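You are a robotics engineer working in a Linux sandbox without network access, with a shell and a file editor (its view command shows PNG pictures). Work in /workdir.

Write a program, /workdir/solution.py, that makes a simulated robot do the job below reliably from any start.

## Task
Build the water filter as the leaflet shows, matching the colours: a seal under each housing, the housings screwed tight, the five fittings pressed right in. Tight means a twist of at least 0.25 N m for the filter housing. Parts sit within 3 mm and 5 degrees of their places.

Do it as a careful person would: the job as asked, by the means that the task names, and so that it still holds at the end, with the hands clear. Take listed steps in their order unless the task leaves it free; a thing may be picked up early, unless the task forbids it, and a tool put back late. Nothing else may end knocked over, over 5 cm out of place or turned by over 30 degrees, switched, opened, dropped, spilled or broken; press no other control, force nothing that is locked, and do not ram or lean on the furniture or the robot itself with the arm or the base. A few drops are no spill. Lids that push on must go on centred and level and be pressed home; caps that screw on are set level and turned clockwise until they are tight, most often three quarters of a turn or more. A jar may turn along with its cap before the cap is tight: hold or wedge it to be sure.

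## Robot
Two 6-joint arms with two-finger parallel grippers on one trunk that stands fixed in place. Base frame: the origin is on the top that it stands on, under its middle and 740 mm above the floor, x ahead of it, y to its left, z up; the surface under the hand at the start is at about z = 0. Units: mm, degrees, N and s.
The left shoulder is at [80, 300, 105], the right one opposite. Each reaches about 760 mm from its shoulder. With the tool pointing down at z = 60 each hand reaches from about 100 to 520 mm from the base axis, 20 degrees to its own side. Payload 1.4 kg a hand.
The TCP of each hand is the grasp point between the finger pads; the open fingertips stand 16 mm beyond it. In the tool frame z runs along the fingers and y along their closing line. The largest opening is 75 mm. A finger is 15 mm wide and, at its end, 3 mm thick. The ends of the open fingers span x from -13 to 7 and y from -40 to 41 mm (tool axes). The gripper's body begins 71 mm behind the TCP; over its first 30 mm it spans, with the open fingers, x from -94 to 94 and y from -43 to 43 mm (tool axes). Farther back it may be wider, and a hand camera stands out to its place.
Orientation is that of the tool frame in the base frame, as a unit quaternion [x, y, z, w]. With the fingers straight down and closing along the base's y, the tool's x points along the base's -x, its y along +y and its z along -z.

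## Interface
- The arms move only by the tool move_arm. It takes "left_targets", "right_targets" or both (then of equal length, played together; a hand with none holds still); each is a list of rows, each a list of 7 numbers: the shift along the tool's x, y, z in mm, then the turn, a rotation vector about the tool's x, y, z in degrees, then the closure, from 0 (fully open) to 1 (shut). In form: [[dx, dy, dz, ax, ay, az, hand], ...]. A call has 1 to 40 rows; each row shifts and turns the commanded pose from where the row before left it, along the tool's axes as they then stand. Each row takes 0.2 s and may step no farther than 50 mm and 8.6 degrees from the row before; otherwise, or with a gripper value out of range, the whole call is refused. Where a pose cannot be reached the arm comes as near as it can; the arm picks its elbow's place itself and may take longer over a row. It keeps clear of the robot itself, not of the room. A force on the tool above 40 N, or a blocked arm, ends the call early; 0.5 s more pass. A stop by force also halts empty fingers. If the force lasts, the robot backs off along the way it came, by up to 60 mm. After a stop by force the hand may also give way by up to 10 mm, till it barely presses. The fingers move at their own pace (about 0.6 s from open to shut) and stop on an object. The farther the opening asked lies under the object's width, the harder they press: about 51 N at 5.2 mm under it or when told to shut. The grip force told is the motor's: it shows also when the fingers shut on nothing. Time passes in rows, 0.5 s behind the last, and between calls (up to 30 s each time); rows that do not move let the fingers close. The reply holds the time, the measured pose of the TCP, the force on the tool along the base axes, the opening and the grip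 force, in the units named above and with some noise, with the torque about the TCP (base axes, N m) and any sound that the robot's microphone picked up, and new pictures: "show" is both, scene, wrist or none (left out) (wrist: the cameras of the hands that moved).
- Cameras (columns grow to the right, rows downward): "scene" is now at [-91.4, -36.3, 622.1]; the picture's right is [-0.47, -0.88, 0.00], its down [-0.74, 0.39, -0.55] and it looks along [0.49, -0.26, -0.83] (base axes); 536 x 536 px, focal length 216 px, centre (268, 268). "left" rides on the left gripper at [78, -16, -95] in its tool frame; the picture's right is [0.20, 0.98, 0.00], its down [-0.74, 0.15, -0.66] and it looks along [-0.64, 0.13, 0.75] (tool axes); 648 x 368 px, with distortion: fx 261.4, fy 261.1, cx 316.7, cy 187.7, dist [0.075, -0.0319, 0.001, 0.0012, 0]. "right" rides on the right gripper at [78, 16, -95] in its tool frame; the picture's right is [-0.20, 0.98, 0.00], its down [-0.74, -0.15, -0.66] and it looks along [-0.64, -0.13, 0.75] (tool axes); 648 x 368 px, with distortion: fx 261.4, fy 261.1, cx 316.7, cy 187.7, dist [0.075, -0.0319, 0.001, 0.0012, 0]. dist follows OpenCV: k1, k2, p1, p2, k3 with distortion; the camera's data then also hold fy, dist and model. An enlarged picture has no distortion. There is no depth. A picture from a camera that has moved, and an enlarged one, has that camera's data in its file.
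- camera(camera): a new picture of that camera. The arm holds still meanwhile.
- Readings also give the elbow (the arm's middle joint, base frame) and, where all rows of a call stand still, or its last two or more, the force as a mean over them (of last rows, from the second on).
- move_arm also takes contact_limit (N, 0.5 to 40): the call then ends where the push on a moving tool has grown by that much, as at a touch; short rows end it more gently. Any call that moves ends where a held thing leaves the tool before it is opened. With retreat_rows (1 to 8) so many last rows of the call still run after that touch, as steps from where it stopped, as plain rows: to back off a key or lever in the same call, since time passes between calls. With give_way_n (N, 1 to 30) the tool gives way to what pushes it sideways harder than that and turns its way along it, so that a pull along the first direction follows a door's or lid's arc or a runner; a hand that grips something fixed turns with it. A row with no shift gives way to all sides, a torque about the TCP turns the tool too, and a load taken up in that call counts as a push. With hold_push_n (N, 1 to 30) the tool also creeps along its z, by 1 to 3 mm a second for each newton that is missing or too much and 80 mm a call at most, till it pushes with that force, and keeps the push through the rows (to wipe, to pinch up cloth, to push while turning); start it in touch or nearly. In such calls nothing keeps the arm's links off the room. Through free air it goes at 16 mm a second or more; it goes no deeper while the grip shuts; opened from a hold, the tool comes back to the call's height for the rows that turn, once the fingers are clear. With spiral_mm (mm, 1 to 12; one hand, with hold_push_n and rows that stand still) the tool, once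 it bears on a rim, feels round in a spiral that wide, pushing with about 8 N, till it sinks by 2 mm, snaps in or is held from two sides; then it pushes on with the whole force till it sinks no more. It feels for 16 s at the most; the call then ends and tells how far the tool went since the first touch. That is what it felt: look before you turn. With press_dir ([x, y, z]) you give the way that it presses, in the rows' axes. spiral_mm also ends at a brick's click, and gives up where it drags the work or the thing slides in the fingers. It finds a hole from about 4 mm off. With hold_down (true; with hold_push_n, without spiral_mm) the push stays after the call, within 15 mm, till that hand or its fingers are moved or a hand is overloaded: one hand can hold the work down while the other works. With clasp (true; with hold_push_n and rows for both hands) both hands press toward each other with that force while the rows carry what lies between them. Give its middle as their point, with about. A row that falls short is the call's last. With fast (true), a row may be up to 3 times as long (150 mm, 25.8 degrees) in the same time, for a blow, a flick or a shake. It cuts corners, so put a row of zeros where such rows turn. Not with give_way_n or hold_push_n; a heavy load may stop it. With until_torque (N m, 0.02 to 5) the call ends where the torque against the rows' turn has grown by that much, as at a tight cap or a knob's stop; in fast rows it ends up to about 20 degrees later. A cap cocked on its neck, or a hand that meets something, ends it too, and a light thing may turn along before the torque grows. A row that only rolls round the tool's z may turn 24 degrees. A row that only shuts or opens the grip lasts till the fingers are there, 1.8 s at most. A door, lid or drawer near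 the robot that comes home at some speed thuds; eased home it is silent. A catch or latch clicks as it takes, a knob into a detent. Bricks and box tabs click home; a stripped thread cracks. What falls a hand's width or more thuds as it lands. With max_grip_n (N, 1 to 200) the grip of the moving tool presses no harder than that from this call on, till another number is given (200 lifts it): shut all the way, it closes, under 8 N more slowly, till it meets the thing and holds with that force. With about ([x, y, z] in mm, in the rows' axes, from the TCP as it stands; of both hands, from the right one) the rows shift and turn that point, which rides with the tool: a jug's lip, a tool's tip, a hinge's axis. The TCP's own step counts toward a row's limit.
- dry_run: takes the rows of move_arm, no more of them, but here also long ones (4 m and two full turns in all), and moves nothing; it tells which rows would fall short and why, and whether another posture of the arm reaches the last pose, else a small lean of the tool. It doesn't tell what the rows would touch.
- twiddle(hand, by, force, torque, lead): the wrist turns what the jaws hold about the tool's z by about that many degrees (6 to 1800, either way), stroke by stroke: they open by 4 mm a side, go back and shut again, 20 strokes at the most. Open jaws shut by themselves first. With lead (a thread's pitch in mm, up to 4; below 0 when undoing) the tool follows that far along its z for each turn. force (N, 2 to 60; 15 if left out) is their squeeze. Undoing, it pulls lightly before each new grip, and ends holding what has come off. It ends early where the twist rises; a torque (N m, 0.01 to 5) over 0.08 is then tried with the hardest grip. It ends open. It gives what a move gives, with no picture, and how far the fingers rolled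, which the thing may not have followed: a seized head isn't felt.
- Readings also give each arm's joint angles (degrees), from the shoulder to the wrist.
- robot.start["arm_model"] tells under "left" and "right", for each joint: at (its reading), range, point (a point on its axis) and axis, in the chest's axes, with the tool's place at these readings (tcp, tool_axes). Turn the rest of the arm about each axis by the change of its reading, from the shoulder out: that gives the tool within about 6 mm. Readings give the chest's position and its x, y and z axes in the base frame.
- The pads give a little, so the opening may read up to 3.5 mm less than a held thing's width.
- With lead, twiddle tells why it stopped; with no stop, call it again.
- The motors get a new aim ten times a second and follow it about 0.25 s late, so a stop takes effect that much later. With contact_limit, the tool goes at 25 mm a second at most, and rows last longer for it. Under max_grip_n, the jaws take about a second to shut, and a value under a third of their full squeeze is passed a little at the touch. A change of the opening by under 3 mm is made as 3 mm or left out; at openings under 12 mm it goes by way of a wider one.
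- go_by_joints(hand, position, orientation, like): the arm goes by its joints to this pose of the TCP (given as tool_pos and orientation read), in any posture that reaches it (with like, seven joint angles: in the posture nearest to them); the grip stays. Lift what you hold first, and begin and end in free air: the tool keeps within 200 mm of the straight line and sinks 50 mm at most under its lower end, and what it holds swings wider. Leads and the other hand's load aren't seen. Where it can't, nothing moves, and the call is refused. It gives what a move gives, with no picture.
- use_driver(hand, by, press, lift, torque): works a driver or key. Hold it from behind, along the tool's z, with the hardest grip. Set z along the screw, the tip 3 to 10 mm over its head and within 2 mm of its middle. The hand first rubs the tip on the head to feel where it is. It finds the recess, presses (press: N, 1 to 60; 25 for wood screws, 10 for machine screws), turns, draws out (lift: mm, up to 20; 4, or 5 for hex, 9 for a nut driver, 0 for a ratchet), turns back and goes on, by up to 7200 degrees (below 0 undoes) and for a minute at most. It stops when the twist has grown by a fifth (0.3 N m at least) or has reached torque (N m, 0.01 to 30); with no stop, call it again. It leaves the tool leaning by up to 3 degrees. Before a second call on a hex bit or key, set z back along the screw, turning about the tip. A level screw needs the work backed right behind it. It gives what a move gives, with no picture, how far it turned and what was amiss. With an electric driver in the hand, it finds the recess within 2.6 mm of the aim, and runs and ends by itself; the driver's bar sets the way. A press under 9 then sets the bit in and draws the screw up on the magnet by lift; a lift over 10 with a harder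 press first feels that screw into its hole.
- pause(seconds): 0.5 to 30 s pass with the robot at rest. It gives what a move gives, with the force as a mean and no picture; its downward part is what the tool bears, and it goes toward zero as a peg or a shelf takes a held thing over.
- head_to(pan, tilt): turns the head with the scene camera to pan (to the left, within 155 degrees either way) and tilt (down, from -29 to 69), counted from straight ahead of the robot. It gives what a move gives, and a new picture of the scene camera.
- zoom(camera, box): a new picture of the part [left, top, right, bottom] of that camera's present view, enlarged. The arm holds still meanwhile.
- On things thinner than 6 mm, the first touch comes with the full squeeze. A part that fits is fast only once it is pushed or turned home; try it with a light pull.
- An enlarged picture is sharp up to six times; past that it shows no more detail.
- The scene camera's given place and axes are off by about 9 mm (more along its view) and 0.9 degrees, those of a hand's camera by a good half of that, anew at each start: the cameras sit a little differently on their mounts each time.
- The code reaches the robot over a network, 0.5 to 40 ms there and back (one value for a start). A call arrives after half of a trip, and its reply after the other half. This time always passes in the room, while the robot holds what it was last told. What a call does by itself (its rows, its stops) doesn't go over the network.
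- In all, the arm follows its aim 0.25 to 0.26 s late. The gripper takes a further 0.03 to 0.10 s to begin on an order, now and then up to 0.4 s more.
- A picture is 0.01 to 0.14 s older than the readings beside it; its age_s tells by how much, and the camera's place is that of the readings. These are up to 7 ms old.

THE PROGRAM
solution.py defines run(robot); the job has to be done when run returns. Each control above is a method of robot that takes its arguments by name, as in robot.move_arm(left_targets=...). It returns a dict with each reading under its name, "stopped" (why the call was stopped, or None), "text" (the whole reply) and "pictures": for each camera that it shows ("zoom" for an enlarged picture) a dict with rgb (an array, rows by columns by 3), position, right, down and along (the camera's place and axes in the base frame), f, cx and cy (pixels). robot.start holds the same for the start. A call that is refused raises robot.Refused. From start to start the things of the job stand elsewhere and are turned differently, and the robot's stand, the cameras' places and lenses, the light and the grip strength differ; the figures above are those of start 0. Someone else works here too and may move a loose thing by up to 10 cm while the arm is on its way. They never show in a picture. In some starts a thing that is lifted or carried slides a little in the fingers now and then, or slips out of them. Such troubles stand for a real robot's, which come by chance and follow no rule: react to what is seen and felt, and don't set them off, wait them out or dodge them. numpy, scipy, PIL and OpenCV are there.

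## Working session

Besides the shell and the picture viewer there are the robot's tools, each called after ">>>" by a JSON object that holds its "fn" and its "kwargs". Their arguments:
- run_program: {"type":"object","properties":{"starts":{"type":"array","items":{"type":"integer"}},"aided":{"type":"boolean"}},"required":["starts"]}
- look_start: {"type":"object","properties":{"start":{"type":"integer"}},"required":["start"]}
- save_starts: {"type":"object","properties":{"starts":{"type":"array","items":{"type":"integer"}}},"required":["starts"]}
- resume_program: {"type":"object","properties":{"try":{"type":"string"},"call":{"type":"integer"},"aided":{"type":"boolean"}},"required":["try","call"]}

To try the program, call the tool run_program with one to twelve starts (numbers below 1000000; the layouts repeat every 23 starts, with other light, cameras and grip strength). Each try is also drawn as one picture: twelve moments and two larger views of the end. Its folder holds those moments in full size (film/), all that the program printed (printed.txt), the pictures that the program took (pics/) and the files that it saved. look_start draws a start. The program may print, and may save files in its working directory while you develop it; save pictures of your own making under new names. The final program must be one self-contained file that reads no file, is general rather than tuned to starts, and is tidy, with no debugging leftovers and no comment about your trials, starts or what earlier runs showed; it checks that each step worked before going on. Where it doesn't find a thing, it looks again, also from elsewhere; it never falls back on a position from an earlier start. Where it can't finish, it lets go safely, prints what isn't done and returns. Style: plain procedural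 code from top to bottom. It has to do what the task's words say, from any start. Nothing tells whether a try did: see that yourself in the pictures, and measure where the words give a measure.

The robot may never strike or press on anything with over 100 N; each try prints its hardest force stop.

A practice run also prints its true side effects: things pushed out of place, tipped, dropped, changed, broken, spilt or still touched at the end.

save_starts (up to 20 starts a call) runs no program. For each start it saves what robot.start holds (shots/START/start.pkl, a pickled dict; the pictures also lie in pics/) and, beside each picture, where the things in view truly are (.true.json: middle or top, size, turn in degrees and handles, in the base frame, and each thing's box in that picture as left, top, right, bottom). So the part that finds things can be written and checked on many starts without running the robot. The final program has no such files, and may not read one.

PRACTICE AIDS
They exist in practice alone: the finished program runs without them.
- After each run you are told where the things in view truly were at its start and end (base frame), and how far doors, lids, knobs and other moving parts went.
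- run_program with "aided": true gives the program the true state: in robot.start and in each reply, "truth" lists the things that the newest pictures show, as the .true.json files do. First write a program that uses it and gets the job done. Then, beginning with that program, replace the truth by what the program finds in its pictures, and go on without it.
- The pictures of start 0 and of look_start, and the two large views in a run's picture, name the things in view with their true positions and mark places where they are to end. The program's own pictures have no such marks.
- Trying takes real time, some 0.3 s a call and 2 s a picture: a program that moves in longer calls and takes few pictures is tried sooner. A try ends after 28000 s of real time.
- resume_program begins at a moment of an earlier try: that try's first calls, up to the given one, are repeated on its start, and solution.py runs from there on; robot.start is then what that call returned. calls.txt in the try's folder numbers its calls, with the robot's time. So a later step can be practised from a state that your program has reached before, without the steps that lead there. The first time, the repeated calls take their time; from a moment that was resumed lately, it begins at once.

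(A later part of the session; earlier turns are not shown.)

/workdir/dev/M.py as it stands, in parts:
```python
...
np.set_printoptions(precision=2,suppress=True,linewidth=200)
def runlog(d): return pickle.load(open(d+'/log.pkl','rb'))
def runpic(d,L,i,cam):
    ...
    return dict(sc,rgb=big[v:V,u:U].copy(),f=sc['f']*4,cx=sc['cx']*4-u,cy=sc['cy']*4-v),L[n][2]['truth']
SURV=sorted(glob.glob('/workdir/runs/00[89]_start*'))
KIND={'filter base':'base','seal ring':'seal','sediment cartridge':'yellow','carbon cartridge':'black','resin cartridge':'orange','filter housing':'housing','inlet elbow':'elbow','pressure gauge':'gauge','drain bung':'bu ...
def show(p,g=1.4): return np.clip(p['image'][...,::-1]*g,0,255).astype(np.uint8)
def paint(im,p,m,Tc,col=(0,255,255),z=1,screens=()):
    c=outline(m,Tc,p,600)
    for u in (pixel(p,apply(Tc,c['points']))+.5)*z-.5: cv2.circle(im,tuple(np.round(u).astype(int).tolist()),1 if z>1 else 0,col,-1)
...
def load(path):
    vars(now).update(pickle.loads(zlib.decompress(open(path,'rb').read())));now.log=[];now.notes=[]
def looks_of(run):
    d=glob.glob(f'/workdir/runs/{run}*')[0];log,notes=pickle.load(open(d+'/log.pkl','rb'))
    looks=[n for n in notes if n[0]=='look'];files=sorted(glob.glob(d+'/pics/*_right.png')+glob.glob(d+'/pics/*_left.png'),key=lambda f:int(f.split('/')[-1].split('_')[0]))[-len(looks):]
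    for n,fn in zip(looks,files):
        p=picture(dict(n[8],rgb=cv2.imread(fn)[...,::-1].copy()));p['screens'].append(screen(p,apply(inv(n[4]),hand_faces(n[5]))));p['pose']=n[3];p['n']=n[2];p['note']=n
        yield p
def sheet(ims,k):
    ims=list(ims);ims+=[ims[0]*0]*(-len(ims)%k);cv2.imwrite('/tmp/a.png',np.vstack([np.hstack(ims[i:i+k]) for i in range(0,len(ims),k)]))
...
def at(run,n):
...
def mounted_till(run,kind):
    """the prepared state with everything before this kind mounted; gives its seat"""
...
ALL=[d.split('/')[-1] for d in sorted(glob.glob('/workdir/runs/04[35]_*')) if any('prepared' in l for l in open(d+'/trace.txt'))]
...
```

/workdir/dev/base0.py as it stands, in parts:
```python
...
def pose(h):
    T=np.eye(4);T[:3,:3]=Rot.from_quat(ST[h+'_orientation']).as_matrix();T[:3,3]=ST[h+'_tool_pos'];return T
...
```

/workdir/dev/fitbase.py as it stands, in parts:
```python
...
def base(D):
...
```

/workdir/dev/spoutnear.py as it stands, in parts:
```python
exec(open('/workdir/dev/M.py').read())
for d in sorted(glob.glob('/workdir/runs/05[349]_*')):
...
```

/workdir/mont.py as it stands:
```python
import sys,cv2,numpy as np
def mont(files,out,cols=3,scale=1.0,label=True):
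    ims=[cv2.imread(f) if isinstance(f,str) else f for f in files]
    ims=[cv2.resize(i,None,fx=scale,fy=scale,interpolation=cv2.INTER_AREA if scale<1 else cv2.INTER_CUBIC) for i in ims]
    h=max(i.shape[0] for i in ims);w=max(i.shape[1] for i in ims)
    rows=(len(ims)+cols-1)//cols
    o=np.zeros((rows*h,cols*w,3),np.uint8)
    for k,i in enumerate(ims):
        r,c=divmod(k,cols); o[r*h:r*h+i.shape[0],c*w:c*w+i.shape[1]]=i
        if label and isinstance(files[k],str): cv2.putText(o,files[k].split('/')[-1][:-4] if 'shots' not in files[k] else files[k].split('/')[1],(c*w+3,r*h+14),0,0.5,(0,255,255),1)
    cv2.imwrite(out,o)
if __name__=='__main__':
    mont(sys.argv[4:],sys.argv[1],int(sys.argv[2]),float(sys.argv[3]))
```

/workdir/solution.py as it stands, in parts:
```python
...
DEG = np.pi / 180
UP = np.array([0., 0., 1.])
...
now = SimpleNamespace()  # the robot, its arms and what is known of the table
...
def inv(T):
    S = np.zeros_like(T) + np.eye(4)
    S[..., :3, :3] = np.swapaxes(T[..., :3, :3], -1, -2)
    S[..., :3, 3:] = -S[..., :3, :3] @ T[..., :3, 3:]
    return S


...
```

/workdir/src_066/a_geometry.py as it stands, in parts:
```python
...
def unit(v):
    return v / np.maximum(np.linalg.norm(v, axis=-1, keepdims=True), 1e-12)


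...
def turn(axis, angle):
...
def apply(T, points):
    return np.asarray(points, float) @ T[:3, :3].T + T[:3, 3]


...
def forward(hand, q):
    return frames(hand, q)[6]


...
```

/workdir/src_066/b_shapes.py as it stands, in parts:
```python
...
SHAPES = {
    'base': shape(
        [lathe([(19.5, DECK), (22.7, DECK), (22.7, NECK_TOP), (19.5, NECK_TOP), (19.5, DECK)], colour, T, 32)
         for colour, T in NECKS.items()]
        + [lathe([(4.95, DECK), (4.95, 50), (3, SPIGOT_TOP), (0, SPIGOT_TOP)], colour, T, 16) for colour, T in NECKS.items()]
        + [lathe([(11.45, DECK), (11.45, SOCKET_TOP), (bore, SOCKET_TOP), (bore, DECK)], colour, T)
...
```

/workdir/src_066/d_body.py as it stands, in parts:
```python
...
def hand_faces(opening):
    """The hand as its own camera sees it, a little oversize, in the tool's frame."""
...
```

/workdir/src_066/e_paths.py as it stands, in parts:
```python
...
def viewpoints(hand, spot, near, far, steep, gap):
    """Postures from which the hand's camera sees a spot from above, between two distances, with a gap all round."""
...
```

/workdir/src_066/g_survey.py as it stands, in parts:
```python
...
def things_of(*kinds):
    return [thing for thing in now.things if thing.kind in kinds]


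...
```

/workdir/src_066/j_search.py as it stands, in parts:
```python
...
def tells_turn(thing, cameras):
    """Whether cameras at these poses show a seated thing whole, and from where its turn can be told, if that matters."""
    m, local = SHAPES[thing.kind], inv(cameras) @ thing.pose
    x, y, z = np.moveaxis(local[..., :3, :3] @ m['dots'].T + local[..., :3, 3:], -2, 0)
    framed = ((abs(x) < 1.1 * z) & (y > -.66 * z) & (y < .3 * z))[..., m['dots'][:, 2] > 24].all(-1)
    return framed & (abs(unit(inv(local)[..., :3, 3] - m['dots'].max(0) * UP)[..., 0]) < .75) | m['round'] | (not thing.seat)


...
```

```bash
cd /workdir && cat src/b_shapes.py | sed -n 1,205p
```

```text
# ---------------------------------------------------------------- the things of the job

# Colours as log(R/G), log(B/G) and a range of log brightness, all counted from the table's.
TINTS = {'table': (0, 0, -.62, .6), 'white': (.17, -.15, -.3, 2), 'black': (.1, -.05, -4, -.7),
         'red': (.85, -.17, -2, 2), 'orange': (.68, -.74, -2, 2), 'yellow': (.24, -.86, -2, 2),
         'wood': (.39, -.49, -2, 2), 'green': (-.42, -.55, -2, 2), 'blue': (-.27, .36, -2, 2),
         'clear': (-.16, .17, -.5, 2)}
COLOURS = list(TINTS) + ['brass', 'grey', 'hole', 'dial', 'chrome']
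CHROME = COLOURS.index('chrome')
LOOKS_LIKE = {'brass': dict(wood=1, yellow=1, orange=1), 'clear': dict(blue=1), 'blue': dict(clear=.4),
              'yellow': dict(wood=.5), 'orange': dict(wood=.5), 'grey': dict.fromkeys(TINTS, 1),
              'hole': dict(wood=1, black=1), 'dial': dict(white=1, table=.6, clear=.6)}
MATCH = np.array([[LOOKS_LIKE.get(colour, {}).get(tint, tint == colour) for tint in TINTS] for colour in COLOURS], 'f')


def quads(rings, colour):
    faces = np.stack([rings[:-1, :-1], rings[:-1, 1:], rings[1:, 1:], rings[1:, :-1]], 2).reshape(-1, 4, 3)
    return faces, np.full(len(faces), COLOURS.index(colour))


def lathe(profile, colour, T=np.eye(4), sides=24):
    r, z = np.array(profile, float).T[..., None]
    a = np.linspace(0, 2 * np.pi, sides + 1)
    return quads(apply(T, np.stack([r * np.cos(a), r * np.sin(a), z + 0 * a], -1)), colour)


def block(low, high, colour):
    square = [(1, 0), (1, 1), (0, 1), (0, 0), (1, 0)]
    rings = np.array([[(.5, .5, 0)] * 5, [(*s, 0) for s in square], [(*s, 1) for s in square], [(.5, .5, 1)] * 5])
    return quads(low + rings * np.subtract(high, low), colour)


def slab(low, high, r, colour):
    """A block with its edges rounded to the radius r."""
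    k = np.r_[:16, 0]
    a, (x0, y0, z0), (x1, y1, z1) = (k - k // 4) * np.pi / 6, np.add(low, r), np.subtract(high, r)
    corners = np.array([(x1, y1), (x0, y1), (x0, y0), (x1, y0)])[k // 4]
    rings = [np.c_[corners + r * np.cos(b) * np.c_[np.cos(a), np.sin(a)], 0 * a + z + r * np.sin(b)]
             for z, first in ((z0, -90), (z1, 0)) for b in np.radians([first, first + 30, first + 60, first + 90])]
    return quads(np.array(rings + [rings[-1] * UP]), colour)


def tube(path, radius, colour):
    """A pipe along a path in the y-z plane."""
    steps = unit(np.diff(path, axis=0))
    side = np.cross(unit(np.r_[steps[:1], steps[1:] + steps[:-1], steps[-1:]]), [1, 0, 0])
    a = np.linspace(0, 2 * np.pi, 17)[:, None]
    rings = path[:, None] + radius * (np.cos(a) * [1, 0, 0] + np.sin(a) * side[:, None])
    return quads(np.r_[0 * rings[:1] + path[0], rings, 0 * rings[:1] + path[-1]], colour)


def mesh(*pieces):
    """Faces with their normals and colours, and the edges between them."""
    faces, colour = (np.concatenate(x) for x in zip(*pieces))
    area = np.cross(faces[:, 2] - faces[:, 0], faces[:, 3] - faces[:, 1]) / 2
    normal = unit(area)
    corners, waiting, shared = np.round(faces * 50 + .123).astype(int), {}, []
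    for face in range(len(faces)):
        for k in range(4):
            a, b = corners[face, k].tobytes(), corners[face, (k + 1) % 4].tobytes()
            if a != b and (b, a) in waiting:
                shared.append((face, k, waiting.pop((b, a))))
            else:
                waiting[a, b] = face
    one, k, other = np.array(shared).T
    return dict(faces=faces, normal=normal, area=size(area), colour=colour, rough=.3, enough=.5, one=one, other=other,
                start=faces[one, k], end=faces[one, (k + 1) % 4],
                crease=((normal[one] * normal[other]).sum(1) < .65) & (colour[one] != CHROME) | (colour[one] != colour[other]))


def can(radius, z0, z1, T=np.eye(4)):
    """A cylinder as an obstacle: its pose and half sizes."""
    return T @ shift(0, 0, (z0 + z1) / 2), np.array([radius, (z1 - z0) / 2])


def box(low, high):
    return shift(*np.add(low, high) / 2), np.subtract(high, low) / 2


def stem(radius):
    return [(0, 0), (radius - .8, 0), (radius, .8), (radius, 15)]


def across(width, heights, depths, spins=(0,), aside=0, spare=15, leans=(*range(-120, 121, 10), -45, 45), cost=0):
    """Grips across a thing's axis, which lies that deep beyond the TCP: tool pose, width, opening and cost."""
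    return [(turn(2, spin * DEG) @ shift(0, aside, height) @ turn(1, (180 + lean) * DEG) @ shift(0, 0, -depth),
             width, min(width + spare, 75), cost + .06 * depth)
            for spin in spins for height in heights for depth in depths for lean in leans]


def lying(m, angles):
    """The poses in which a shape touches the table, for pairs of tilt and spin in degrees."""
    tilt, spin = np.radians(angles).reshape(-1, 2).T
    poses = turn(1, tilt) @ turn(2, spin)
    return raised(poses, -(poses[:, 2, :3] @ m['corners'].T).min(1))


def shape(pieces, solids, keys, anchor, least, grain, rests, grips=(), is_round=True):
    """A kind of thing. Its z axis points up when it is mounted, from its lowest point.

    It is sought as a patch of a key colour, of at least that area, round its anchor, in steps of grain.
    rests are the ways it can lie, as (tilt, spin) in degrees; it is laid down in one of the first two.
    Where it leans on something, it is sought in the poses of leans.
    """
    m = mesh(*pieces)
    points = np.concatenate([m['start'] + k / 6 * (m['end'] - m['start']) for k in range(7)])
    m.update(solids=solids, keys=[COLOURS.index(key) for key in keys.split()], anchor=np.array(anchor, float),
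             least=least, grain=grain, grips=grips, round=is_round, centre=np.array([0, 0, points[:, 2].max() / 2]),
             reach=size(np.ptp(points, axis=0)) / 2, dots=points[np.unique(points // 12, axis=0, return_index=True)[1]],
             fine=points[np.unique(points // (1.7 if points.max() < 50 else 4), axis=0, return_index=True)[1]],
             corners=np.unique(m['start'].round(2), axis=0))
    leans = ([(tilt, 0) for tilt in range(20, 180, 23)] if is_round else
             [(tilt + more, spin + twisted) for tilt, spin in rests for more, twisted in ((-25, 0), (25, 0), (0, -45), (0, 45))])
    m.update(rests=lying(m, rests), leans=lying(m, leans))
    return m


def cartridge(colour):
    profile = [(5.6, 0), (18.1, 0), (18.1, 8), (17.6, 8.1), (17.6, 86.9), (18.1, 87), (18.1, 95), (5.6, 95), (5.6, 0)]
    return shape([lathe(profile, colour, sides=32)], [can(18, 0, 95)], colour, (0, 0, 60), 600, 5, [(0, 0), (90, 0)],
                 across(36, (50,), (0,), spare=20) + across(36, (66, 82), (0,), spare=20, cost=.3))


NECKS = {colour: shift(87 * (k - 1), 30.5, 0) for k, colour in enumerate(['yellow', 'black', 'orange'])}
SOCKETS = {name: (shift(54 * (k - 2), -45.45, 0), colour, bore) for k, (name, colour, bore) in enumerate(
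    [('elbow', 'blue', 5.05), ('gauge', 'black', 4.65), ('bung', 'red', 6.), ('knob', 'green', 3.75), ('spout', 'grey', 6.9)])}
DECK, NECK_TOP, SPIGOT_TOP, SOCKET_TOP, RACK_TOP = 30., 44.8, 53., 47.8, 23.
RACK_HOLES = [(-84.3, -30.2, 7.), (-30, 25, 4.), (15, -30, 4.7), (50, 25, 6.3), (95, -30, 5.3)]
NOZZLE = shift(0, 0, 31) @ turn(0, 90 * DEG)
BEND = np.linspace(0, np.pi / 2, 7)
SWAN = np.r_[[(0, 0, 40.5)], np.c_[0 * BEND, 26.2 * np.cos(BEND) - 26.2, 105.1 + 26.2 * np.sin(BEND)],
             np.c_[0 * BEND, -45.3 - 14.6 * np.sin(BEND), 116.7 + 14.6 * np.cos(BEND)], [(0, -59.9, 101.3)]]

SHAPES = {
    'base': shape(
        [lathe([(19.5, DECK), (22.7, DECK), (22.7, NECK_TOP), (19.5, NECK_TOP), (19.5, DECK)], colour, T, 32)
         for colour, T in NECKS.items()]
        + [lathe([(4.95, DECK), (4.95, 50), (3, SPIGOT_TOP), (0, SPIGOT_TOP)], colour, T, 16) for colour, T in NECKS.items()]
        + [lathe([(11.45, DECK), (11.45, SOCKET_TOP), (bore, SOCKET_TOP), (bore, DECK)], colour, T)
           for T, colour, bore in SOCKETS.values()],
        [box((-135, -68, 0), (135, 68, DECK))] + [can(22.7, 0, NECK_TOP, T) for T in NECKS.values()]
        + [can(5, 0, SPIGOT_TOP, T) for T in NECKS.values()] + [can(11.5, 0, SOCKET_TOP, T) for T, _, _ in SOCKETS.values()],
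        'red', (0, -45.45, 42), 150, 3.5, [], is_round=False),
    'rack': shape(
        [block((-112, -48, .3), (112, 48, RACK_TOP), 'wood')]
        + [lathe([(r + more, 0), (r * more, 0)], colour, shift(x, y, RACK_TOP), 16)
           for x, y, r in RACK_HOLES[1:] for more, colour in ((1, 'wood'), (0, 'hole'))],
        [box((-112, -48, 0), (112, 48, RACK_TOP))], 'wood', (0, 0, RACK_TOP), 7000, 11, [(0, 0)], is_round=False),
    'board': shape([block((-120, -32, 0), (120, 32, 5), 'wood')],
                   [box((-120, -33, 0), (120, 33, 5))] + [can(26, 0, 16, shift(x, 0, 0)) for x in (-87, 0, 87)],
                   'wood', (0, 0, 5), 3000, 11, [(0, 0)], is_round=False),
    'seal': shape(
        [lathe([(26.3 + 2.5 * np.sin(a), 2.5 - 2.6 * np.cos(a)) for a in np.arange(.5, 9) * np.pi / 4], 'red', sides=32)],
        [can(29, 0, 5)], 'red', (0, 0, 5), 150, 2.2, [(0, 0)],
        [grip for lean in range(-30, 31, 10) for aside in (26, -26) for grip in across(
            4.7, (2 + abs(lean) / 8.5,), (16,), aside=aside, spare=13, leans=(lean,), cost=abs(lean) / 2.5 - 1)]),
    'yellow': cartridge('yellow'), 'black': cartridge('black'), 'orange': cartridge('orange'),
    'housing': shape(
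        [lathe([(24.1, 14), (24.1, 0), (28.4, 0), (28.4, 14), (27.8, 14.1)], 'blue', sides=32),
         lathe([(27.8, 14.1), (27.8, 92)], 'clear', sides=32),
         lathe([(27.8, 92), (27.8, 103), (24.7, 106), (0, 106)], 'blue', sides=32),
         lathe([(0, 92), (24.1, 92), (24.1, 14)], 'clear', sides=32)],
        [can(28.3, 0, 106)], 'blue', (0, 0, 99), 350, 6, [(0, 0), (90, 0), (180, 0)],
        across(56, (50, 70), (0,), spare=19) + across(56, (36, 90), (0,), spare=19, cost=.5)),
    'elbow': shape(
        [lathe(stem(4.75) + [(8.9, 15), (8.9, 36.6), (5.9, 41), (0, 41)], 'blue'),
         lathe([(6.3, 0), (6.3, 23.2), (5.4, 24.2), (0, 24.2)], 'blue', NOZZLE)],
        [can(4.75, 0, 15), can(9, 15, 41), can(6.3, 0, 24.2, NOZZLE)], 'blue', (0, 0, 29), 120, 2.5, [(90, 0), (90, 180)],
        across(33, (31,), (6, 10, 12.5), (0,), -7.6) + across(33, (31,), (6, 10, 12.5), (180,), 7.6)
        + across(18, (28,), (2, 8), (90, 270)), False),
    'gauge': shape(
        [lathe(stem(4.25) + [(6, 15), (6, 21)], 'brass'), lathe([(6, 21), (17, 21), (17, 37), (15.3, 37)], 'black', sides=32),
         lathe([(15.3, 37), (0, 37)], 'dial', sides=32)],
        [can(5, 0, 21), can(17, 21, 37)], 'black white', (0, 0, 27), 100, 2.5, [(0, 0), (90, 0), (58, 0), (180, 0)],
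        across(34, (29, 32), (3, 8, 11))),
    'bung': shape(
        [lathe(stem(5.45) + [(10, 15), (10, 29.5), (7.5, 32), (0, 32)], 'red')],
        [can(5.5, 0, 15), can(10.3, 15, 32)], 'red', (0, 0, 22), 100, 2.5, [(90, 0), (0, 0), (180, 0)],
        across(20.5, (22, 25), (6, 10, 12.5)) + across(20.5, (27,), (10, 12), cost=.5)),
    'knob': shape(
        [lathe(stem(3.3), 'brass'), lathe([(3.3, 15), (8.9, 15), (8.9, 21), (0, 21)], 'green'),
         lathe([(0, 21), (15, 21), (15, 34.3), (12.1, 38), (0, 38)], 'green', sides=6)],
        [can(3.3, 0, 15), can(9, 15, 21), can(15, 21, 38)], 'green', (0, 0, 29), 150, 3,
        [(90, 30), (60, 0), (90, 0), (60, 30), (180, 0)],
        across(28, (28,), (3, 7, 11))),
    'spout': shape(
        [lathe(stem(6.5) + [(10, 15), (10, 36), (6.3, 40.5), (0, 40.5)], 'chrome'), tube(SWAN, 4.7, 'chrome')],
        [can(6.5, 0, 15), can(10, 15, 40), can(5, 34, 115), box((-5, -65, 118), (5, -5, 136)), can(5, 101, 125, shift(0, -60, 0))],
        'chrome', (0, 0, 25), 500, 4, [(93, 0), (93, 180)],
        across(20, (29,), (8,), range(0, 360, 15), spare=22, leans=range(-90, 91, 10))
        + across(20, (27,), (11, 13), (0, 180), spare=22, leans=range(-80, 81, 10), cost=1)
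        + [grip for height in (56, 72)
           for grip in across(9.4, (height,), (3,), range(0, 360, 15), 0, 26, range(-90, 91, 15), height / 6 - 9)]
        + across(9.4, (56, 72, 88), (11.5,), (0, 180), 0, 20, (*range(-90, -49, 10), *range(50, 91, 10)), 3)
        + across(9.4, (85, 100), (3,), (90, 270), 0, 26, range(-90, 91, 10), 8), False),
}
SHAPES['base'].update(rests=np.eye(4)[None], enough=.18)
WHOLE_BASE = dict(SHAPES['base'], **mesh(slab((-135, -67.7, 5.5), (135, 68.4, DECK + .3), 4.2, 'grey'),
                                         (SHAPES['base']['faces'], SHAPES['base']['colour'])))
WHOLE_BASE['enough'] = .25
SHAPES['housing']['rough'] = .5
SHAPES['seal']['leans'] = SHAPES['seal']['leans'][:4]
SHAPES['spout']['centre'] = np.array([0, 0, 25.])
```

```bash
cd /workdir && sed -n '/^def tells_turn/,/^$/p;/^def stand_off/,/^$/p;/^def observe/,/^$/p' src/*.py; cat > /tmp/t.py <<'E'
exec(open('/workdir/dev/M.py').read())
run='066_start109'
d='/workdir/runs/'+run
at(run,782)
log,notes=pickle.load(open(d+'/log.pkl','rb'))
ims=[]
seat=now.seats[0]
for p in looks_of(run):
    if p['n'] in (769,773,780,782,786,792):
        fits=[x for x in notes if x[0]=='fit' and x[1]==p['n']]
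        print(p['n'],[(f[2],round(f[4],2)) for f in fits])
        im=show(p)
        for f in fits:
            if f[2]=='spout': paint(im,p,SHAPES['spout'],f[3])
        cv2.putText(im,str(p['n']),(5,20),0,.7,(0,0,255),2)
        ims.append(im)
    if p['n']>792: break
sheet(ims,2)
E
python /tmp/t.py
```

```text
def observe(hand, but=None):
    """A hand picture with all that is known entered in it, but for one thing; 'base' is the base's pose as it shows it."""
    arm, p = now.arms[hand], look(hand)
    if arm.held:
        p['held'] = sight_held(hand, p)
        account_for(p, arm.held.kind, arm.tool @ arm.in_hand)
    for thing in now.things:
        if thing is not but and thing.pose is not None:
            account_for(p, thing.kind, thing.pose)
    T, score, info = sight_base(p, 1)
    p['base'], p['base seen'] = p['pose'] @ T if score > .35 else now.base, score > .35
    moved = untwist(inv(now.base) @ p['base'])
    doubt = np.diag(np.linalg.inv(info[np.ix_([0, 1, 5], [0, 1, 5])] + 1e-6 * np.eye(3))) ** .5 / [.5, .5, .25 * DEG]
    trusty = score > .5 and doubt.max() < 1 and size(arm.force) < 7 and size(p['base'][:3, 3] - p['pose'][:3, 3]) < 330
    if trusty and (size(moved[:2]) > 4 or abs(moved[5]) > 1.5 * DEG):
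        print('  BASE MOVED', len(now.log), f'{score:.2f}', moved * [1, 1, 1, 57, 57, 57])  #dbg
        move_base(levelled(p['base']))
    p['base shown'] = agreement(p, 'base', now.base)[0]
    account_for(p, 'base', p['base'])
    p['base score'] = score  #dbg
    review(p, but)
    return p

def tells_turn(thing, cameras):
    """Whether cameras at these poses show a seated thing whole, and from where its turn can be told, if that matters."""
    m, local = SHAPES[thing.kind], inv(cameras) @ thing.pose
    x, y, z = np.moveaxis(local[..., :3, :3] @ m['dots'].T + local[..., :3, 3:], -2, 0)
    framed = ((abs(x) < 1.1 * z) & (y > -.66 * z) & (y < .3 * z))[..., m['dots'][:, 2] > 24].all(-1)
    return framed & (abs(unit(inv(local)[..., :3, 3] - m['dots'].max(0) * UP)[..., 0]) < .75) | m['round'] | (not thing.seat)

def stand_off(hand, thing):
    """Brings a hand's camera to where it sees a thing well, this hand's if it can; gives that hand."""
    near, spot = 120 + SHAPES[thing.kind]['reach'] / 2, apply(thing.pose, SHAPES[thing.kind]['dots'].mean(0))
    for far, steep in ((near + 110, 55), (near + 200, 75)):
        for viewer in sorted(hands(), key=lambda other: other != hand):
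            choice = viewpoints(viewer, spot, near, far, steep * DEG, 25)
            choice = choice[tells_turn(thing, forward(viewer, choice) @ now.arms[viewer].eye)]
            if len(choice) and attempt(travel, viewer, choice[abs(size((choice - now.arms[viewer].q) * SWEEP) - 160).argmin()]):
                return viewer
    return hand

769 [('base', np.float64(0.69)), ('spout', np.float64(0.6))]
773 [('base', 0.0)]
780 [('base', 0.0), ('spout', np.float64(0.56))]
782 [('base', np.float64(0.68)), ('spout', np.float64(0.49))]
786 [('base', np.float64(0.73))]
792 [('base', np.float64(0.24)), ('spout', np.float64(0.15))]
```

View /tmp/a.png

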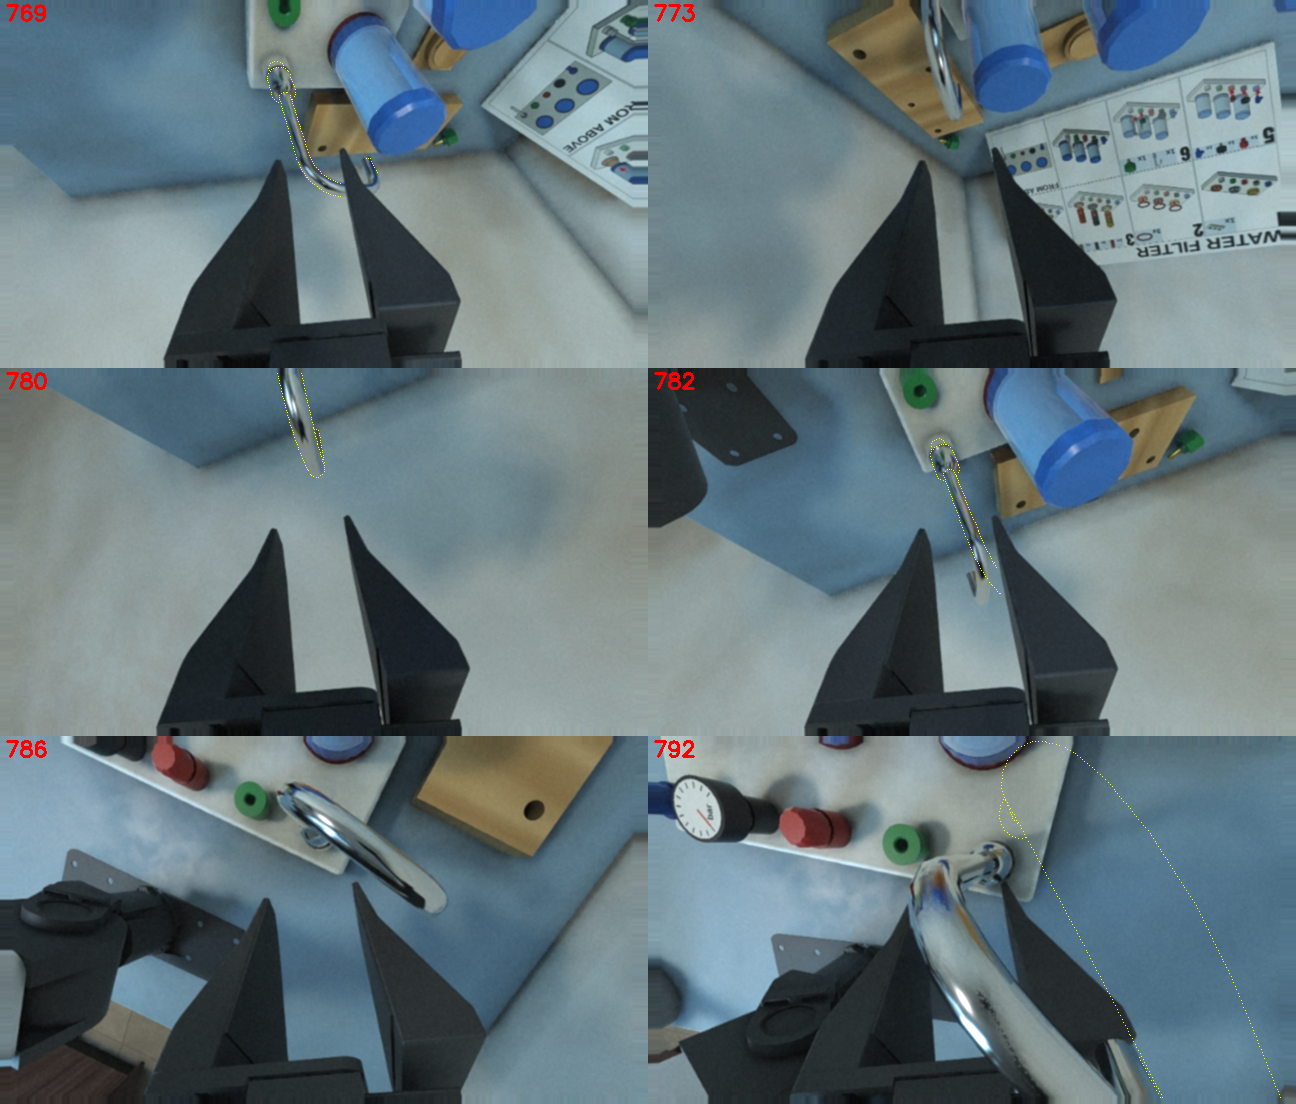

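```bash
cd /workdir && cat > /tmp/t.py <<'E'
import glob,re
import numpy as np
for d in sorted(glob.glob('/workdir/runs/0[56][0-9]_start*')):
    try: L=open(d+'/trace.txt').read().split('\n')
    except: continue
    on=False;out=[]
    for l in L:
        if 'mounted spout' in l: on=True
        if 'done spout' in l: on=False; 
        if on:
            m=re.match(r'\s+measured (\d+) ([\d.]+) base ([\d.]+) \[(.*)\] (\w+)',l)
            if m: out.append(f"{float(m[4].split()[-1]):.0f}({m[2][1:]}{'' if m[5]=='True' else '?'})")
            m=re.match(r'STROKE (\d+) ([\d.]+) (\w+) \[(.*?)\] \[(.*?)\] \[(.*?)\]',l)
            if m:
                z=np.array(m[5].split(),float)
                out.append(f"<{'N' if size>60 else 'b'}{float(m[6].split()[-1]):+.0f}>" if (size:=np.linalg.norm(z)) else '')
    if out: print(d.split('/')[-1],' '.join(out[:22]))
E
python /tmp/t.py
```

```text
053_start59 15(.75) <N-15> 1(.77?) 0(.74)
053_start60 60(.60) <b-60> 1(.72)
053_start61 45(.60) <N-45> 1(.63)
053_start62 -60(.56) <N+35> -26(.59?) -26(.63) <b+26> -0(.60)
053_start63 164(.63) <N-87> 78(.71?) 78(.61) <b-10> 69(.60?) 70(.64) <N-70> 12(.66?) 13(.63) <b-6> 7(.66?) 7(.61) <b-7> 0(.70)
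053_start64 60(.65) <b-43> 15(.60?) 19(.56) 18(.70) <N-18> 3(.52) <N-3> 2(.56)
053_start65 44(.74) <N-44> 1(.58)
053_start66 62(.66) <b-18> 41(.62?) 44(.61) <b-18> 25(.57?) 27(.72) <b-27> 1(.68)
053_start67 61(.60) <b-18> 43(.50?) 43(.67) <b-43> 1(.62)
053_start68 -74(.62) <N+46> -29(.59?) -27(.63) <b+27> -2(.52)
053_start69 119(.64) <N-40> 80(.68?) 82(.60) <b-36> 45(.59?) 46(.63) <N-46> 10(.43) 6(.73) <N-6> 1(.51?) 2(.67)
053_start71 134(.70) 134(.70) <N-48> 89(.48?) 81(.25) 84(.32) 89(.60) <b-40> 62(.47?) 51(.60) <b-8> 42(.64?) 42(.64) <b-17> 36(.55) <N-18> 20(.66) <b-20> 1(.57?) 1(.65)
054_start72 60(.62) <b-60> 1(.59)
054_start73 119(.70) <N-120> 3(.59?) 1(.74)
054_start74 109(.43?) 100(.70) 140(.61) 100(.63) <b-27> 72(.47) <b-27> 42(.56?) 47(.67) <b-19> 32(.53?) 29(.66?) <b-10> 20(.44?) 21(.69) <b-21> 1(.68)
054_start75 60(.52) <N-60> 0(.54?) 2(.63)
054_start76 -74(.59) <N+46> -28(.55?) -29(.65) <b+29> -1(.65)
054_start77 31(.63) <N-31> 1(.53?) 1(.67)
054_start80 44(.64) <N-45> -12(.44?) 0(.62)
054_start81 44(.58) <b-36> 9(.60) <N-9> 0(.47?) 0(.70)
054_start82 15(.66) <N-15> 10(.50) <N-10> 1(.53)
054_start83 60(.60) <b-61> 0(.66)
054_start84 45(.64) <N-45> 1(.58)
059_start85 -61(.57) <N+35> -24(.38?) -27(.66) <b+27> -0(.64)
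059_start86 156(.35?) 151(.46) 151(.49) <N-76> 76(.64?) 79(.57) <b-10> 68(.65?) 68(.78) <N-68> 8(.67?) 9(.65) <b-9> 0(.66)
059_start87 61(.67) <b-26> 34(.56) <N-34> 1(.53)
059_start88 60(.75) <N-60> 1(.71?) 1(.57)
059_start89 -74(.59) <b+56> -20(.60) <N+20> -0(.51)
059_start90 92(.42?) 91(.54) 91(.54) <b-18> 70(.48) <b-26> 55(.51?) <b-28> 32(.47?) 23(.65) <b-23> -2(.50)
059_start91 60(.73) <b-52> 9(.66) <N-9> 2(.53)
059_start92 119(.69) <N-40> 81(.71?) 78(.52) <b-30> 53(.64?) 53(.66) <b-9> 45(.59?) 46(.68) <N-46> 6(.61?) 6(.76) <N-7> -11(.47?) 0(.64)
059_start93 60(.69) <b-43> 27(.47?) <N-27> 39(.41) 61(.74) 61(.68) <b-26> 34(.62?) 35(.70) <N-35> 4(.46?) 0(.70)
059_start94 164(.70) <N-77> 88(.67?) 88(.55) <b-39> 48(.47?) 58(.61) <b-10> 60(.52?) 56(.58) <b-9> 50(.61?) 50(.56) <b-8> 50(.57) 50(.54) <b-8> 50(.64) <b-8> 50(.61) <b-8> 83(.44?)
059_start95 -74(.54) <N+47> -62(.36?) -28(.59) <b+28> -1(.69)
059_start96 145(.58) 145(.57) <N-68> 68(.30?) 72(.55) 79(.45) <N-80> 1(.44?) 2(.51)
064_start96 121(.68) <N-121> 0(.46?) -1(.64)
066_start109 163(.60) <N-86> 78(.56?) 101(.49) <b-28> 33(.15?) 94(.20) 95(.23) -28(.22) 92(.18) 23(.19) -15(.22) -36(.22) 94(.20) 76(.19) 101(.30) 105(.31) 93(.22) 86(.58) <b-19> 46(.23?) 131(.25)
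066_start110 59(.67) <b-20> 40(.54) <N-40> 1(.53?) 0(.62)
066_start111 59(.80) <N-59> 2(.64?) -1(.61)
066_start112 -89(.59) <N+40> -48(.33?) -51(.59) <b+42> -9(.66) <N+9> -1(.57?)
066_start113 30(.60) <b-30> 0(.63)
066_start114 60(.71) <b-26> 35(.57) <N-35> 2(.51?) 0(.72)
066_start115 120(.60) <N-46> 74(.49?) 74(.67) <b-28> 47(.47?) 49(.56) <b-10> 39(.68) <N-39> -2(.57?) 2(.65)
066_start116 60(.67) <b-43> 14(.64?) 18(.67) 18(.74) <N-18> 2(.46)
066_start117 163(.62) <N-77> 164(.60?) 163(.62) <N-77> 84(.44?) 97(.58) <b-39> 50(.63) <b-8> 42(.62) <b-17> 28(.47) <b-19> 18(.53?) 18(.67) <b-19> 0(.55?) -1(.66)
066_start118 60(.64) <b-60> 2(.60)
066_start119 120(.62) <N-121> 5(.41?) 2(.44) 16(.64) <N-16> 1(.40?) 4(.58) <N-4> -2(.41?) 3(.56) <N-3> -1(.58?) -80(.36) 1(.72)
066_start120 89(.64?) 89(.53) 89(.56) <b-30> 59(.55?) 61(.71) <b-35> 27(.56?) 26(.66) <b-26> 1(.69)
```

```bash
cd /workdir && cat > /tmp/t.py <<'E'
exec(open('/workdir/dev/M.py').read())
import re
m=SHAPES['spout']
def hidden(local):
    x,y,z=apply(local,m['dots'][m['dots'][:,2]>100]).T
    return (y>np.clip(abs(x)-.5*z,-.15*z,.3*z)).mean()
def hidden_true(local,eye,opening):
    faces=apply(inv(eye),hand_faces(opening));faces=faces[faces[...,2].min(1)>5]
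    im=np.zeros((400,700),np.uint8)
    for uv in faces[...,:2]/faces[...,2:]*261+(317,188): cv2.fillConvexPoly(im,np.round(uv).astype(np.int32),1)
    P=apply(local,m['dots'][m['dots'][:,2]>100]);uv=np.clip(np.round(P[:,:2]/P[:,2:]*261+(317,188)).astype(int),0,(699,399))
    return im[uv[:,1],uv[:,0]].mean()
for d in sorted(glob.glob('/workdir/runs/0[56][0-9]_start*')):
    try: L=open(d+'/trace.txt').read().split('\n');log,notes=pickle.load(open(d+'/log.pkl','rb'))
    except: continue
    on=False;out=[]
    fits={x[1]:x for x in notes if x[0]=='fit' and x[2]=='spout'};looks={x[2]:x for x in notes if x[0]=='look'}
    for l in L:
        if 'mounted spout' in l: on=True
        if 'done spout' in l: on=False; 
        if on:
            k=re.match(r'\s+measured (\d+) ([\d.]+) base ([\d.]+) \[(.*)\] (\w+)',l)
            if k and k[5]=='True' and float(k[2])>.45 and int(k[1]) in fits:
                n=int(k[1]);T=fits[n][3]
                out.append(f"{float(k[4].split()[-1]):.0f}({k[2][1:]} h{hidden(T)*100:.0f}/{hidden_true(T,looks[n][4],looks[n][5])*100:.0f})")
            k=re.match(r'STROKE (\d+) ([\d.]+) (\w+) \[(.*?)\] \[(.*?)\] \[(.*?)\]',l)
            if k: out.append(f"<{float(k[6].split()[-1]):+.0f}>")
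    if out: print(d.split('/')[-1],' '.join(out[:14]))
E
python /tmp/t.py
```

```text
053_start59 15(.75 h28/21) <-15> 0(.74 h82/33)
053_start60 60(.60 h31/0) <-60> 1(.72 h0/0)
053_start61 45(.60 h44/23) <-45> 1(.63 h0/0)
053_start62 -60(.56 h56/21) <+35> -26(.63 h26/33) <+26> -0(.60 h0/0)
053_start63 164(.63 h100/41) <-87> 78(.61 h100/3) <-10> 70(.64 h33/0) <-70> 13(.63 h26/0) <-6> 7(.61 h21/0) <-7> 0(.70 h28/0)
053_start64 60(.65 h36/18) <-43> 19(.56 h33/21) 18(.70 h28/15) <-18> 3(.52 h0/0) <-3> 2(.56 h31/0)
053_start65 44(.74 h13/5) <-44> 1(.58 h0/0)
053_start66 62(.66 h38/23) <-18> 44(.61 h31/28) <-18> 27(.72 h67/0) <-27> 1(.68 h3/0)
053_start67 61(.60 h31/3) <-18> 43(.67 h31/15) <-43> 1(.62 h0/0)
053_start68 -74(.62 h56/5) <+46> -27(.63 h56/10) <+27> -2(.52 h0/0)
053_start69 119(.64 h0/0) <-40> 82(.60 h82/0) <-36> 46(.63 h64/13) <-46> 6(.73 h100/46) <-6> 2(.67 h100/41)
053_start71 134(.70 h0/0) 134(.70 h0/0) <-48> 89(.60 h87/0) <-40> 51(.60 h77/0) <-8> 42(.64 h56/5) <-17> 36(.55 h13/3) <-18> 20(.66 h0/0) <-20> 1(.65 h100/26)
054_start72 60(.62 h0/0) <-60> 1(.59 h0/0)
054_start73 119(.70 h15/0) <-120> 1(.74 h97/3)
054_start74 100(.70 h95/26) 140(.61 h74/74) 100(.63 h74/13) <-27> 72(.47 h100/15) <-27> 47(.67 h59/41) <-19> <-10> 21(.69 h38/26) <-21> 1(.68 h0/0)
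054_start75 60(.52 h0/0) <-60> 2(.63 h0/0)
054_start76 -74(.59 h100/26) <+46> -29(.65 h100/51) <+29> -1(.65 h0/0)
054_start77 31(.63 h0/0) <-31> 1(.67 h97/41)
054_start80 44(.64 h54/33) <-45> 0(.62 h100/46)
054_start81 44(.58 h5/0) <-36> 9(.60 h0/0) <-9> 0(.70 h0/0)
054_start82 15(.66 h54/38) <-15> 10(.50 h0/0) <-10> 1(.53 h0/0)
054_start83 60(.60 h0/0) <-61> 0(.66 h0/0)
054_start84 45(.64 h13/3) <-45> 1(.58 h0/0)
059_start85 -61(.57 h21/8) <+35> -27(.66 h92/26) <+27> -0(.64 h3/0)
059_start86 151(.46 h85/10) 151(.49 h85/10) <-76> 79(.57 h100/54) <-10> 68(.78 h64/0) <-68> 9(.65 h33/0) <-9> 0(.66 h26/0)
059_start87 61(.67 h44/10) <-26> 34(.56 h0/0) <-34> 1(.53 h0/0)
059_start88 60(.75 h67/41) <-60> 1(.57 h100/49)
059_start89 -74(.59 h44/3) <+56> -20(.60 h0/0) <+20> -0(.51 h0/0)
059_start90 91(.54 h0/15) 91(.54 h0/15) <-18> 70(.48 h100/13) <-26> <-28> 23(.65 h64/56) <-23> -2(.50 h28/5)
059_start91 60(.73 h41/21) <-52> 9(.66 h0/0) <-9> 2(.53 h0/0)
059_start92 119(.69 h0/0) <-40> 78(.52 h74/0) <-30> 53(.66 h33/46) <-9> 46(.68 h74/0) <-46> 6(.76 h100/8) <-7> 0(.64 h69/21)
059_start93 60(.69 h64/51) <-43> <-27> 61(.74 h54/28) 61(.68 h31/10) <-26> 35(.70 h0/5) <-35> 0(.70 h41/23)
059_start94 164(.70 h97/23) <-77> 88(.55 h79/15) <-39> 58(.61 h69/49) <-10> 56(.58 h46/44) <-9> 50(.56 h64/13) <-8> 50(.57 h0/0) 50(.54 h62/38) <-8> 50(.64 h0/0)
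059_start95 -74(.54 h36/0) <+47> -28(.59 h74/31) <+28> -1(.69 h23/0)
059_start96 145(.58 h3/0) 145(.57 h3/0) <-68> 72(.55 h100/44) <-80> 2(.51 h74/8)
064_start96 121(.68 h5/3) <-121> -1(.64 h72/56)
066_start109 163(.60 h100/49) <-86> 101(.49 h100/38) <-28> 86(.58 h0/0) <-19> 92(.55 h0/0) <-19> 98(.52 h0/0) <-30> 70(.50 h0/0) <-9> 53(.53 h0/0) 88(.52 h0/0)
066_start110 59(.67 h18/0) <-20> 40(.54 h0/0) <-40> 0(.62 h41/8)
066_start111 59(.80 h49/15) <-59> -1(.61 h100/62)
066_start112 -89(.59 h13/0) <+40> -51(.59 h49/33) <+42> -9(.66 h5/0) <+9>
066_start113 30(.60 h0/0) <-30> 0(.63 h8/0)
066_start114 60(.71 h18/23) <-26> 35(.57 h0/0) <-35> 0(.72 h54/8)
066_start115 120(.60 h0/0) <-46> 74(.67 h100/0) <-28> 49(.56 h44/18) <-10> 39(.68 h0/0) <-39> 2(.65 h90/31)
066_start116 60(.67 h0/0) <-43> 18(.67 h23/15) 18(.74 h36/31) <-18> 2(.46 h0/0)
066_start117 163(.62 h95/31) <-77> 163(.62 h97/28) <-77> 97(.58 h72/51) <-39> 50(.63 h0/0) <-8> 42(.62 h0/0) <-17> 28(.47 h13/0) <-19> 18(.67 h69/0) <-19>
066_start118 60(.64 h46/18) <-60> 2(.60 h3/0)
066_start119 120(.62 h54/5) <-121> 16(.64 h82/49) <-16> 4(.58 h82/49) <-4> 3(.56 h72/46) <-3> 1(.72 h41/46)
066_start120 89(.53 h23/13) 89(.56 h23/13) <-30> 61(.71 h90/38) <-35> 26(.66 h21/18) <-26> 1(.69 h10/0)
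```

```bash
cd /workdir && grep -n "viewpoints\|tells_turn" src/*.py | cut -c1-170; cat > /tmp/t.py <<'E'
exec(open('/workdir/dev/M.py').read())
def tells2(thing, cameras):
    m, local = SHAPES[thing.kind], inv(cameras) @ thing.pose
    x, y, z = np.moveaxis(local[..., :3, :3] @ m['dots'].T + local[..., :3, 3:], -2, 0)
    high = m['dots'][:, 2]
    framed = ((abs(x) < 1.1 * z) & (y > -.66 * z) & (y < .3 * z))[..., high > 24].all(-1)
    clear = (y < np.maximum(abs(x) - .5 * z, -.14 * z))[..., high > .72 * high.max()].all(-1)
    return framed & clear & (abs(unit(inv(local)[..., :3, 3] - m['dots'].max(0) * UP)[..., 0]) < .75)
seen=set()
for run in ALL:
    lay=int(run.split('start')[1])%23
    if lay in seen: continue
    seen.add(lay)
    out=[]
    for kind in ('elbow','spout'):
        seat=mounted_till(run,kind);th=things_of(kind)[0];th.seat=seat
        for a in (0,60,-60,120) if kind=='spout' else (0,90):
            th.pose=now.base@seat.pose@turn(2,a*DEG)
            near, spot = 120 + SHAPES[kind]['reach'] / 2, apply(th.pose, SHAPES[kind]['dots'].mean(0))
            r=[]
            for v in ('right','left'):
                c=viewpoints(v,spot,near,near+110,55*DEG,25);cam=forward(v,c)@now.arms[v].eye if len(c) else np.zeros((0,4,4))
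                r.append(f"{tells_turn(th,cam).sum()}>{tells2(th,cam).sum()}" if len(c) else '0')
            out.append('/'.join(r))
    print(lay,'  '.join(out),flush=True)
E
python /tmp/t.py
```

```text
src/e_paths.py:125:def viewpoints(hand, spot, near, far, steep, gap):
src/h_calibrate.py:64:            choice = np.r_[choice, viewpoints(hand, spot, far - 110, far, 50 * DEG, gap)]
src/j_search.py:153:def tells_turn(thing, cameras):
src/j_search.py:166:            choice = viewpoints(viewer, spot, near, far, steep * DEG, 25)
src/j_search.py:167:            choice = choice[tells_turn(thing, forward(viewer, choice) @ now.arms[viewer].eye)]
src/j_search.py:186:               for hand in hands() for q in viewpoints(hand, middle(thing), 190, 300, 60 * DEG, 45)]
src/j_search.py:238:                   for q in viewpoints(hand, spot, 170, 340, 55 * DEG, 45)[:25]]
src/l_mounting.py:131:        print('  measured', len(now.log), f"{score:.2f} base {p['base score']:.2f}", untwist(inv(p['base'] @ seat.pose) @ S) * [1, 1, 1, 57, 57, 57]
src/l_mounting.py:135:            if tells_turn(thing, p['pose']):
0 69>20/134>18  54>7/145>48  13>1/3>0  30>0/0>0  5>1/1>0  88>13/2>2
1 87>26/167>33  85>19/140>43  0/71>7  0/98>9  0>0/56>1  12>0/109>30
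2 83>12/176>37  77>13/167>51  11>0/5>1  33>0/1>0  7>0/7>0  111>12/4>1
3 86>13/128>25  73>15/109>44  0/55>9  0/44>4  0/43>1  0/65>22
4 21>4/9>3  18>6/7>4  110>17/168>22  140>31/115>6  86>8/192>53  98>8/77>4
5 114>19/168>45  84>20/160>46  0/26>6  1>0/22>4  0/24>0  22>0/32>9
6 98>21/143>35  84>17/129>34  0/90>14  2>0/105>8  5>0/61>0  7>0/145>42
7 80>16/152>40  66>18/112>25  0/81>10  0/88>9  1>0/54>1  18>0/84>12
8 6>1/26>12  3>0/26>9  77>13/129>4  84>17/95>5  47>4/177>48  55>3/72>3
9 83>12/185>41  83>16/166>46  0/60>11  0/63>3  0/37>0  2>0/86>18
10 87>19/192>43  82>10/175>62  6>0/5>2  49>1/0>0  3>0/3>0  123>19/0
11 8>1/24>6  8>1/17>13  117>15/165>35  154>38/125>6  84>4/197>57  108>10/70>4
12 114>22/166>41  79>21/145>39  0/65>14  0>0/44>2  0/45>0  9>0/71>19
13 10>2/196>47  6>4/167>43  34>1/71>1  9>0/101>37  29>5/106>3  2>1/102>16
14 93>20/150>24  64>11/134>36  0/86>6  2>0/87>3  1>0/56>2  10>0/132>27
15 111>17/195>56  78>13/172>34  0/81>6  2>0/104>7  4>0/76>0  8>0/134>34
16 106>23/157>33  86>18/128>33  0/74>9  2>0/79>6  5>0/44>2  19>0/128>31
17 17>1/132>30  9>2/139>48  0/0  3>0/0  0/0  7>0/0
18 96>10/174>44  87>21/152>36  0/78>9  0/75>3  0>0/59>0  7>0/111>35
19 8>1/201>32  1>1/153>54  18>0/83>0  3>0/71>31  7>0/85>0  0/98>14
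20 104>17/192>32  100>27/199>60  0/47>6  0/31>1  0/29>0  13>0/45>18
21 89>22/175>35  83>16/157>54  0/31>4  0/30>3  0/36>1  3>0/40>13
22 82>15/165>32  93>23/150>33  0/100>11  0/96>6  0>0/66>2  3>0/118>29
```

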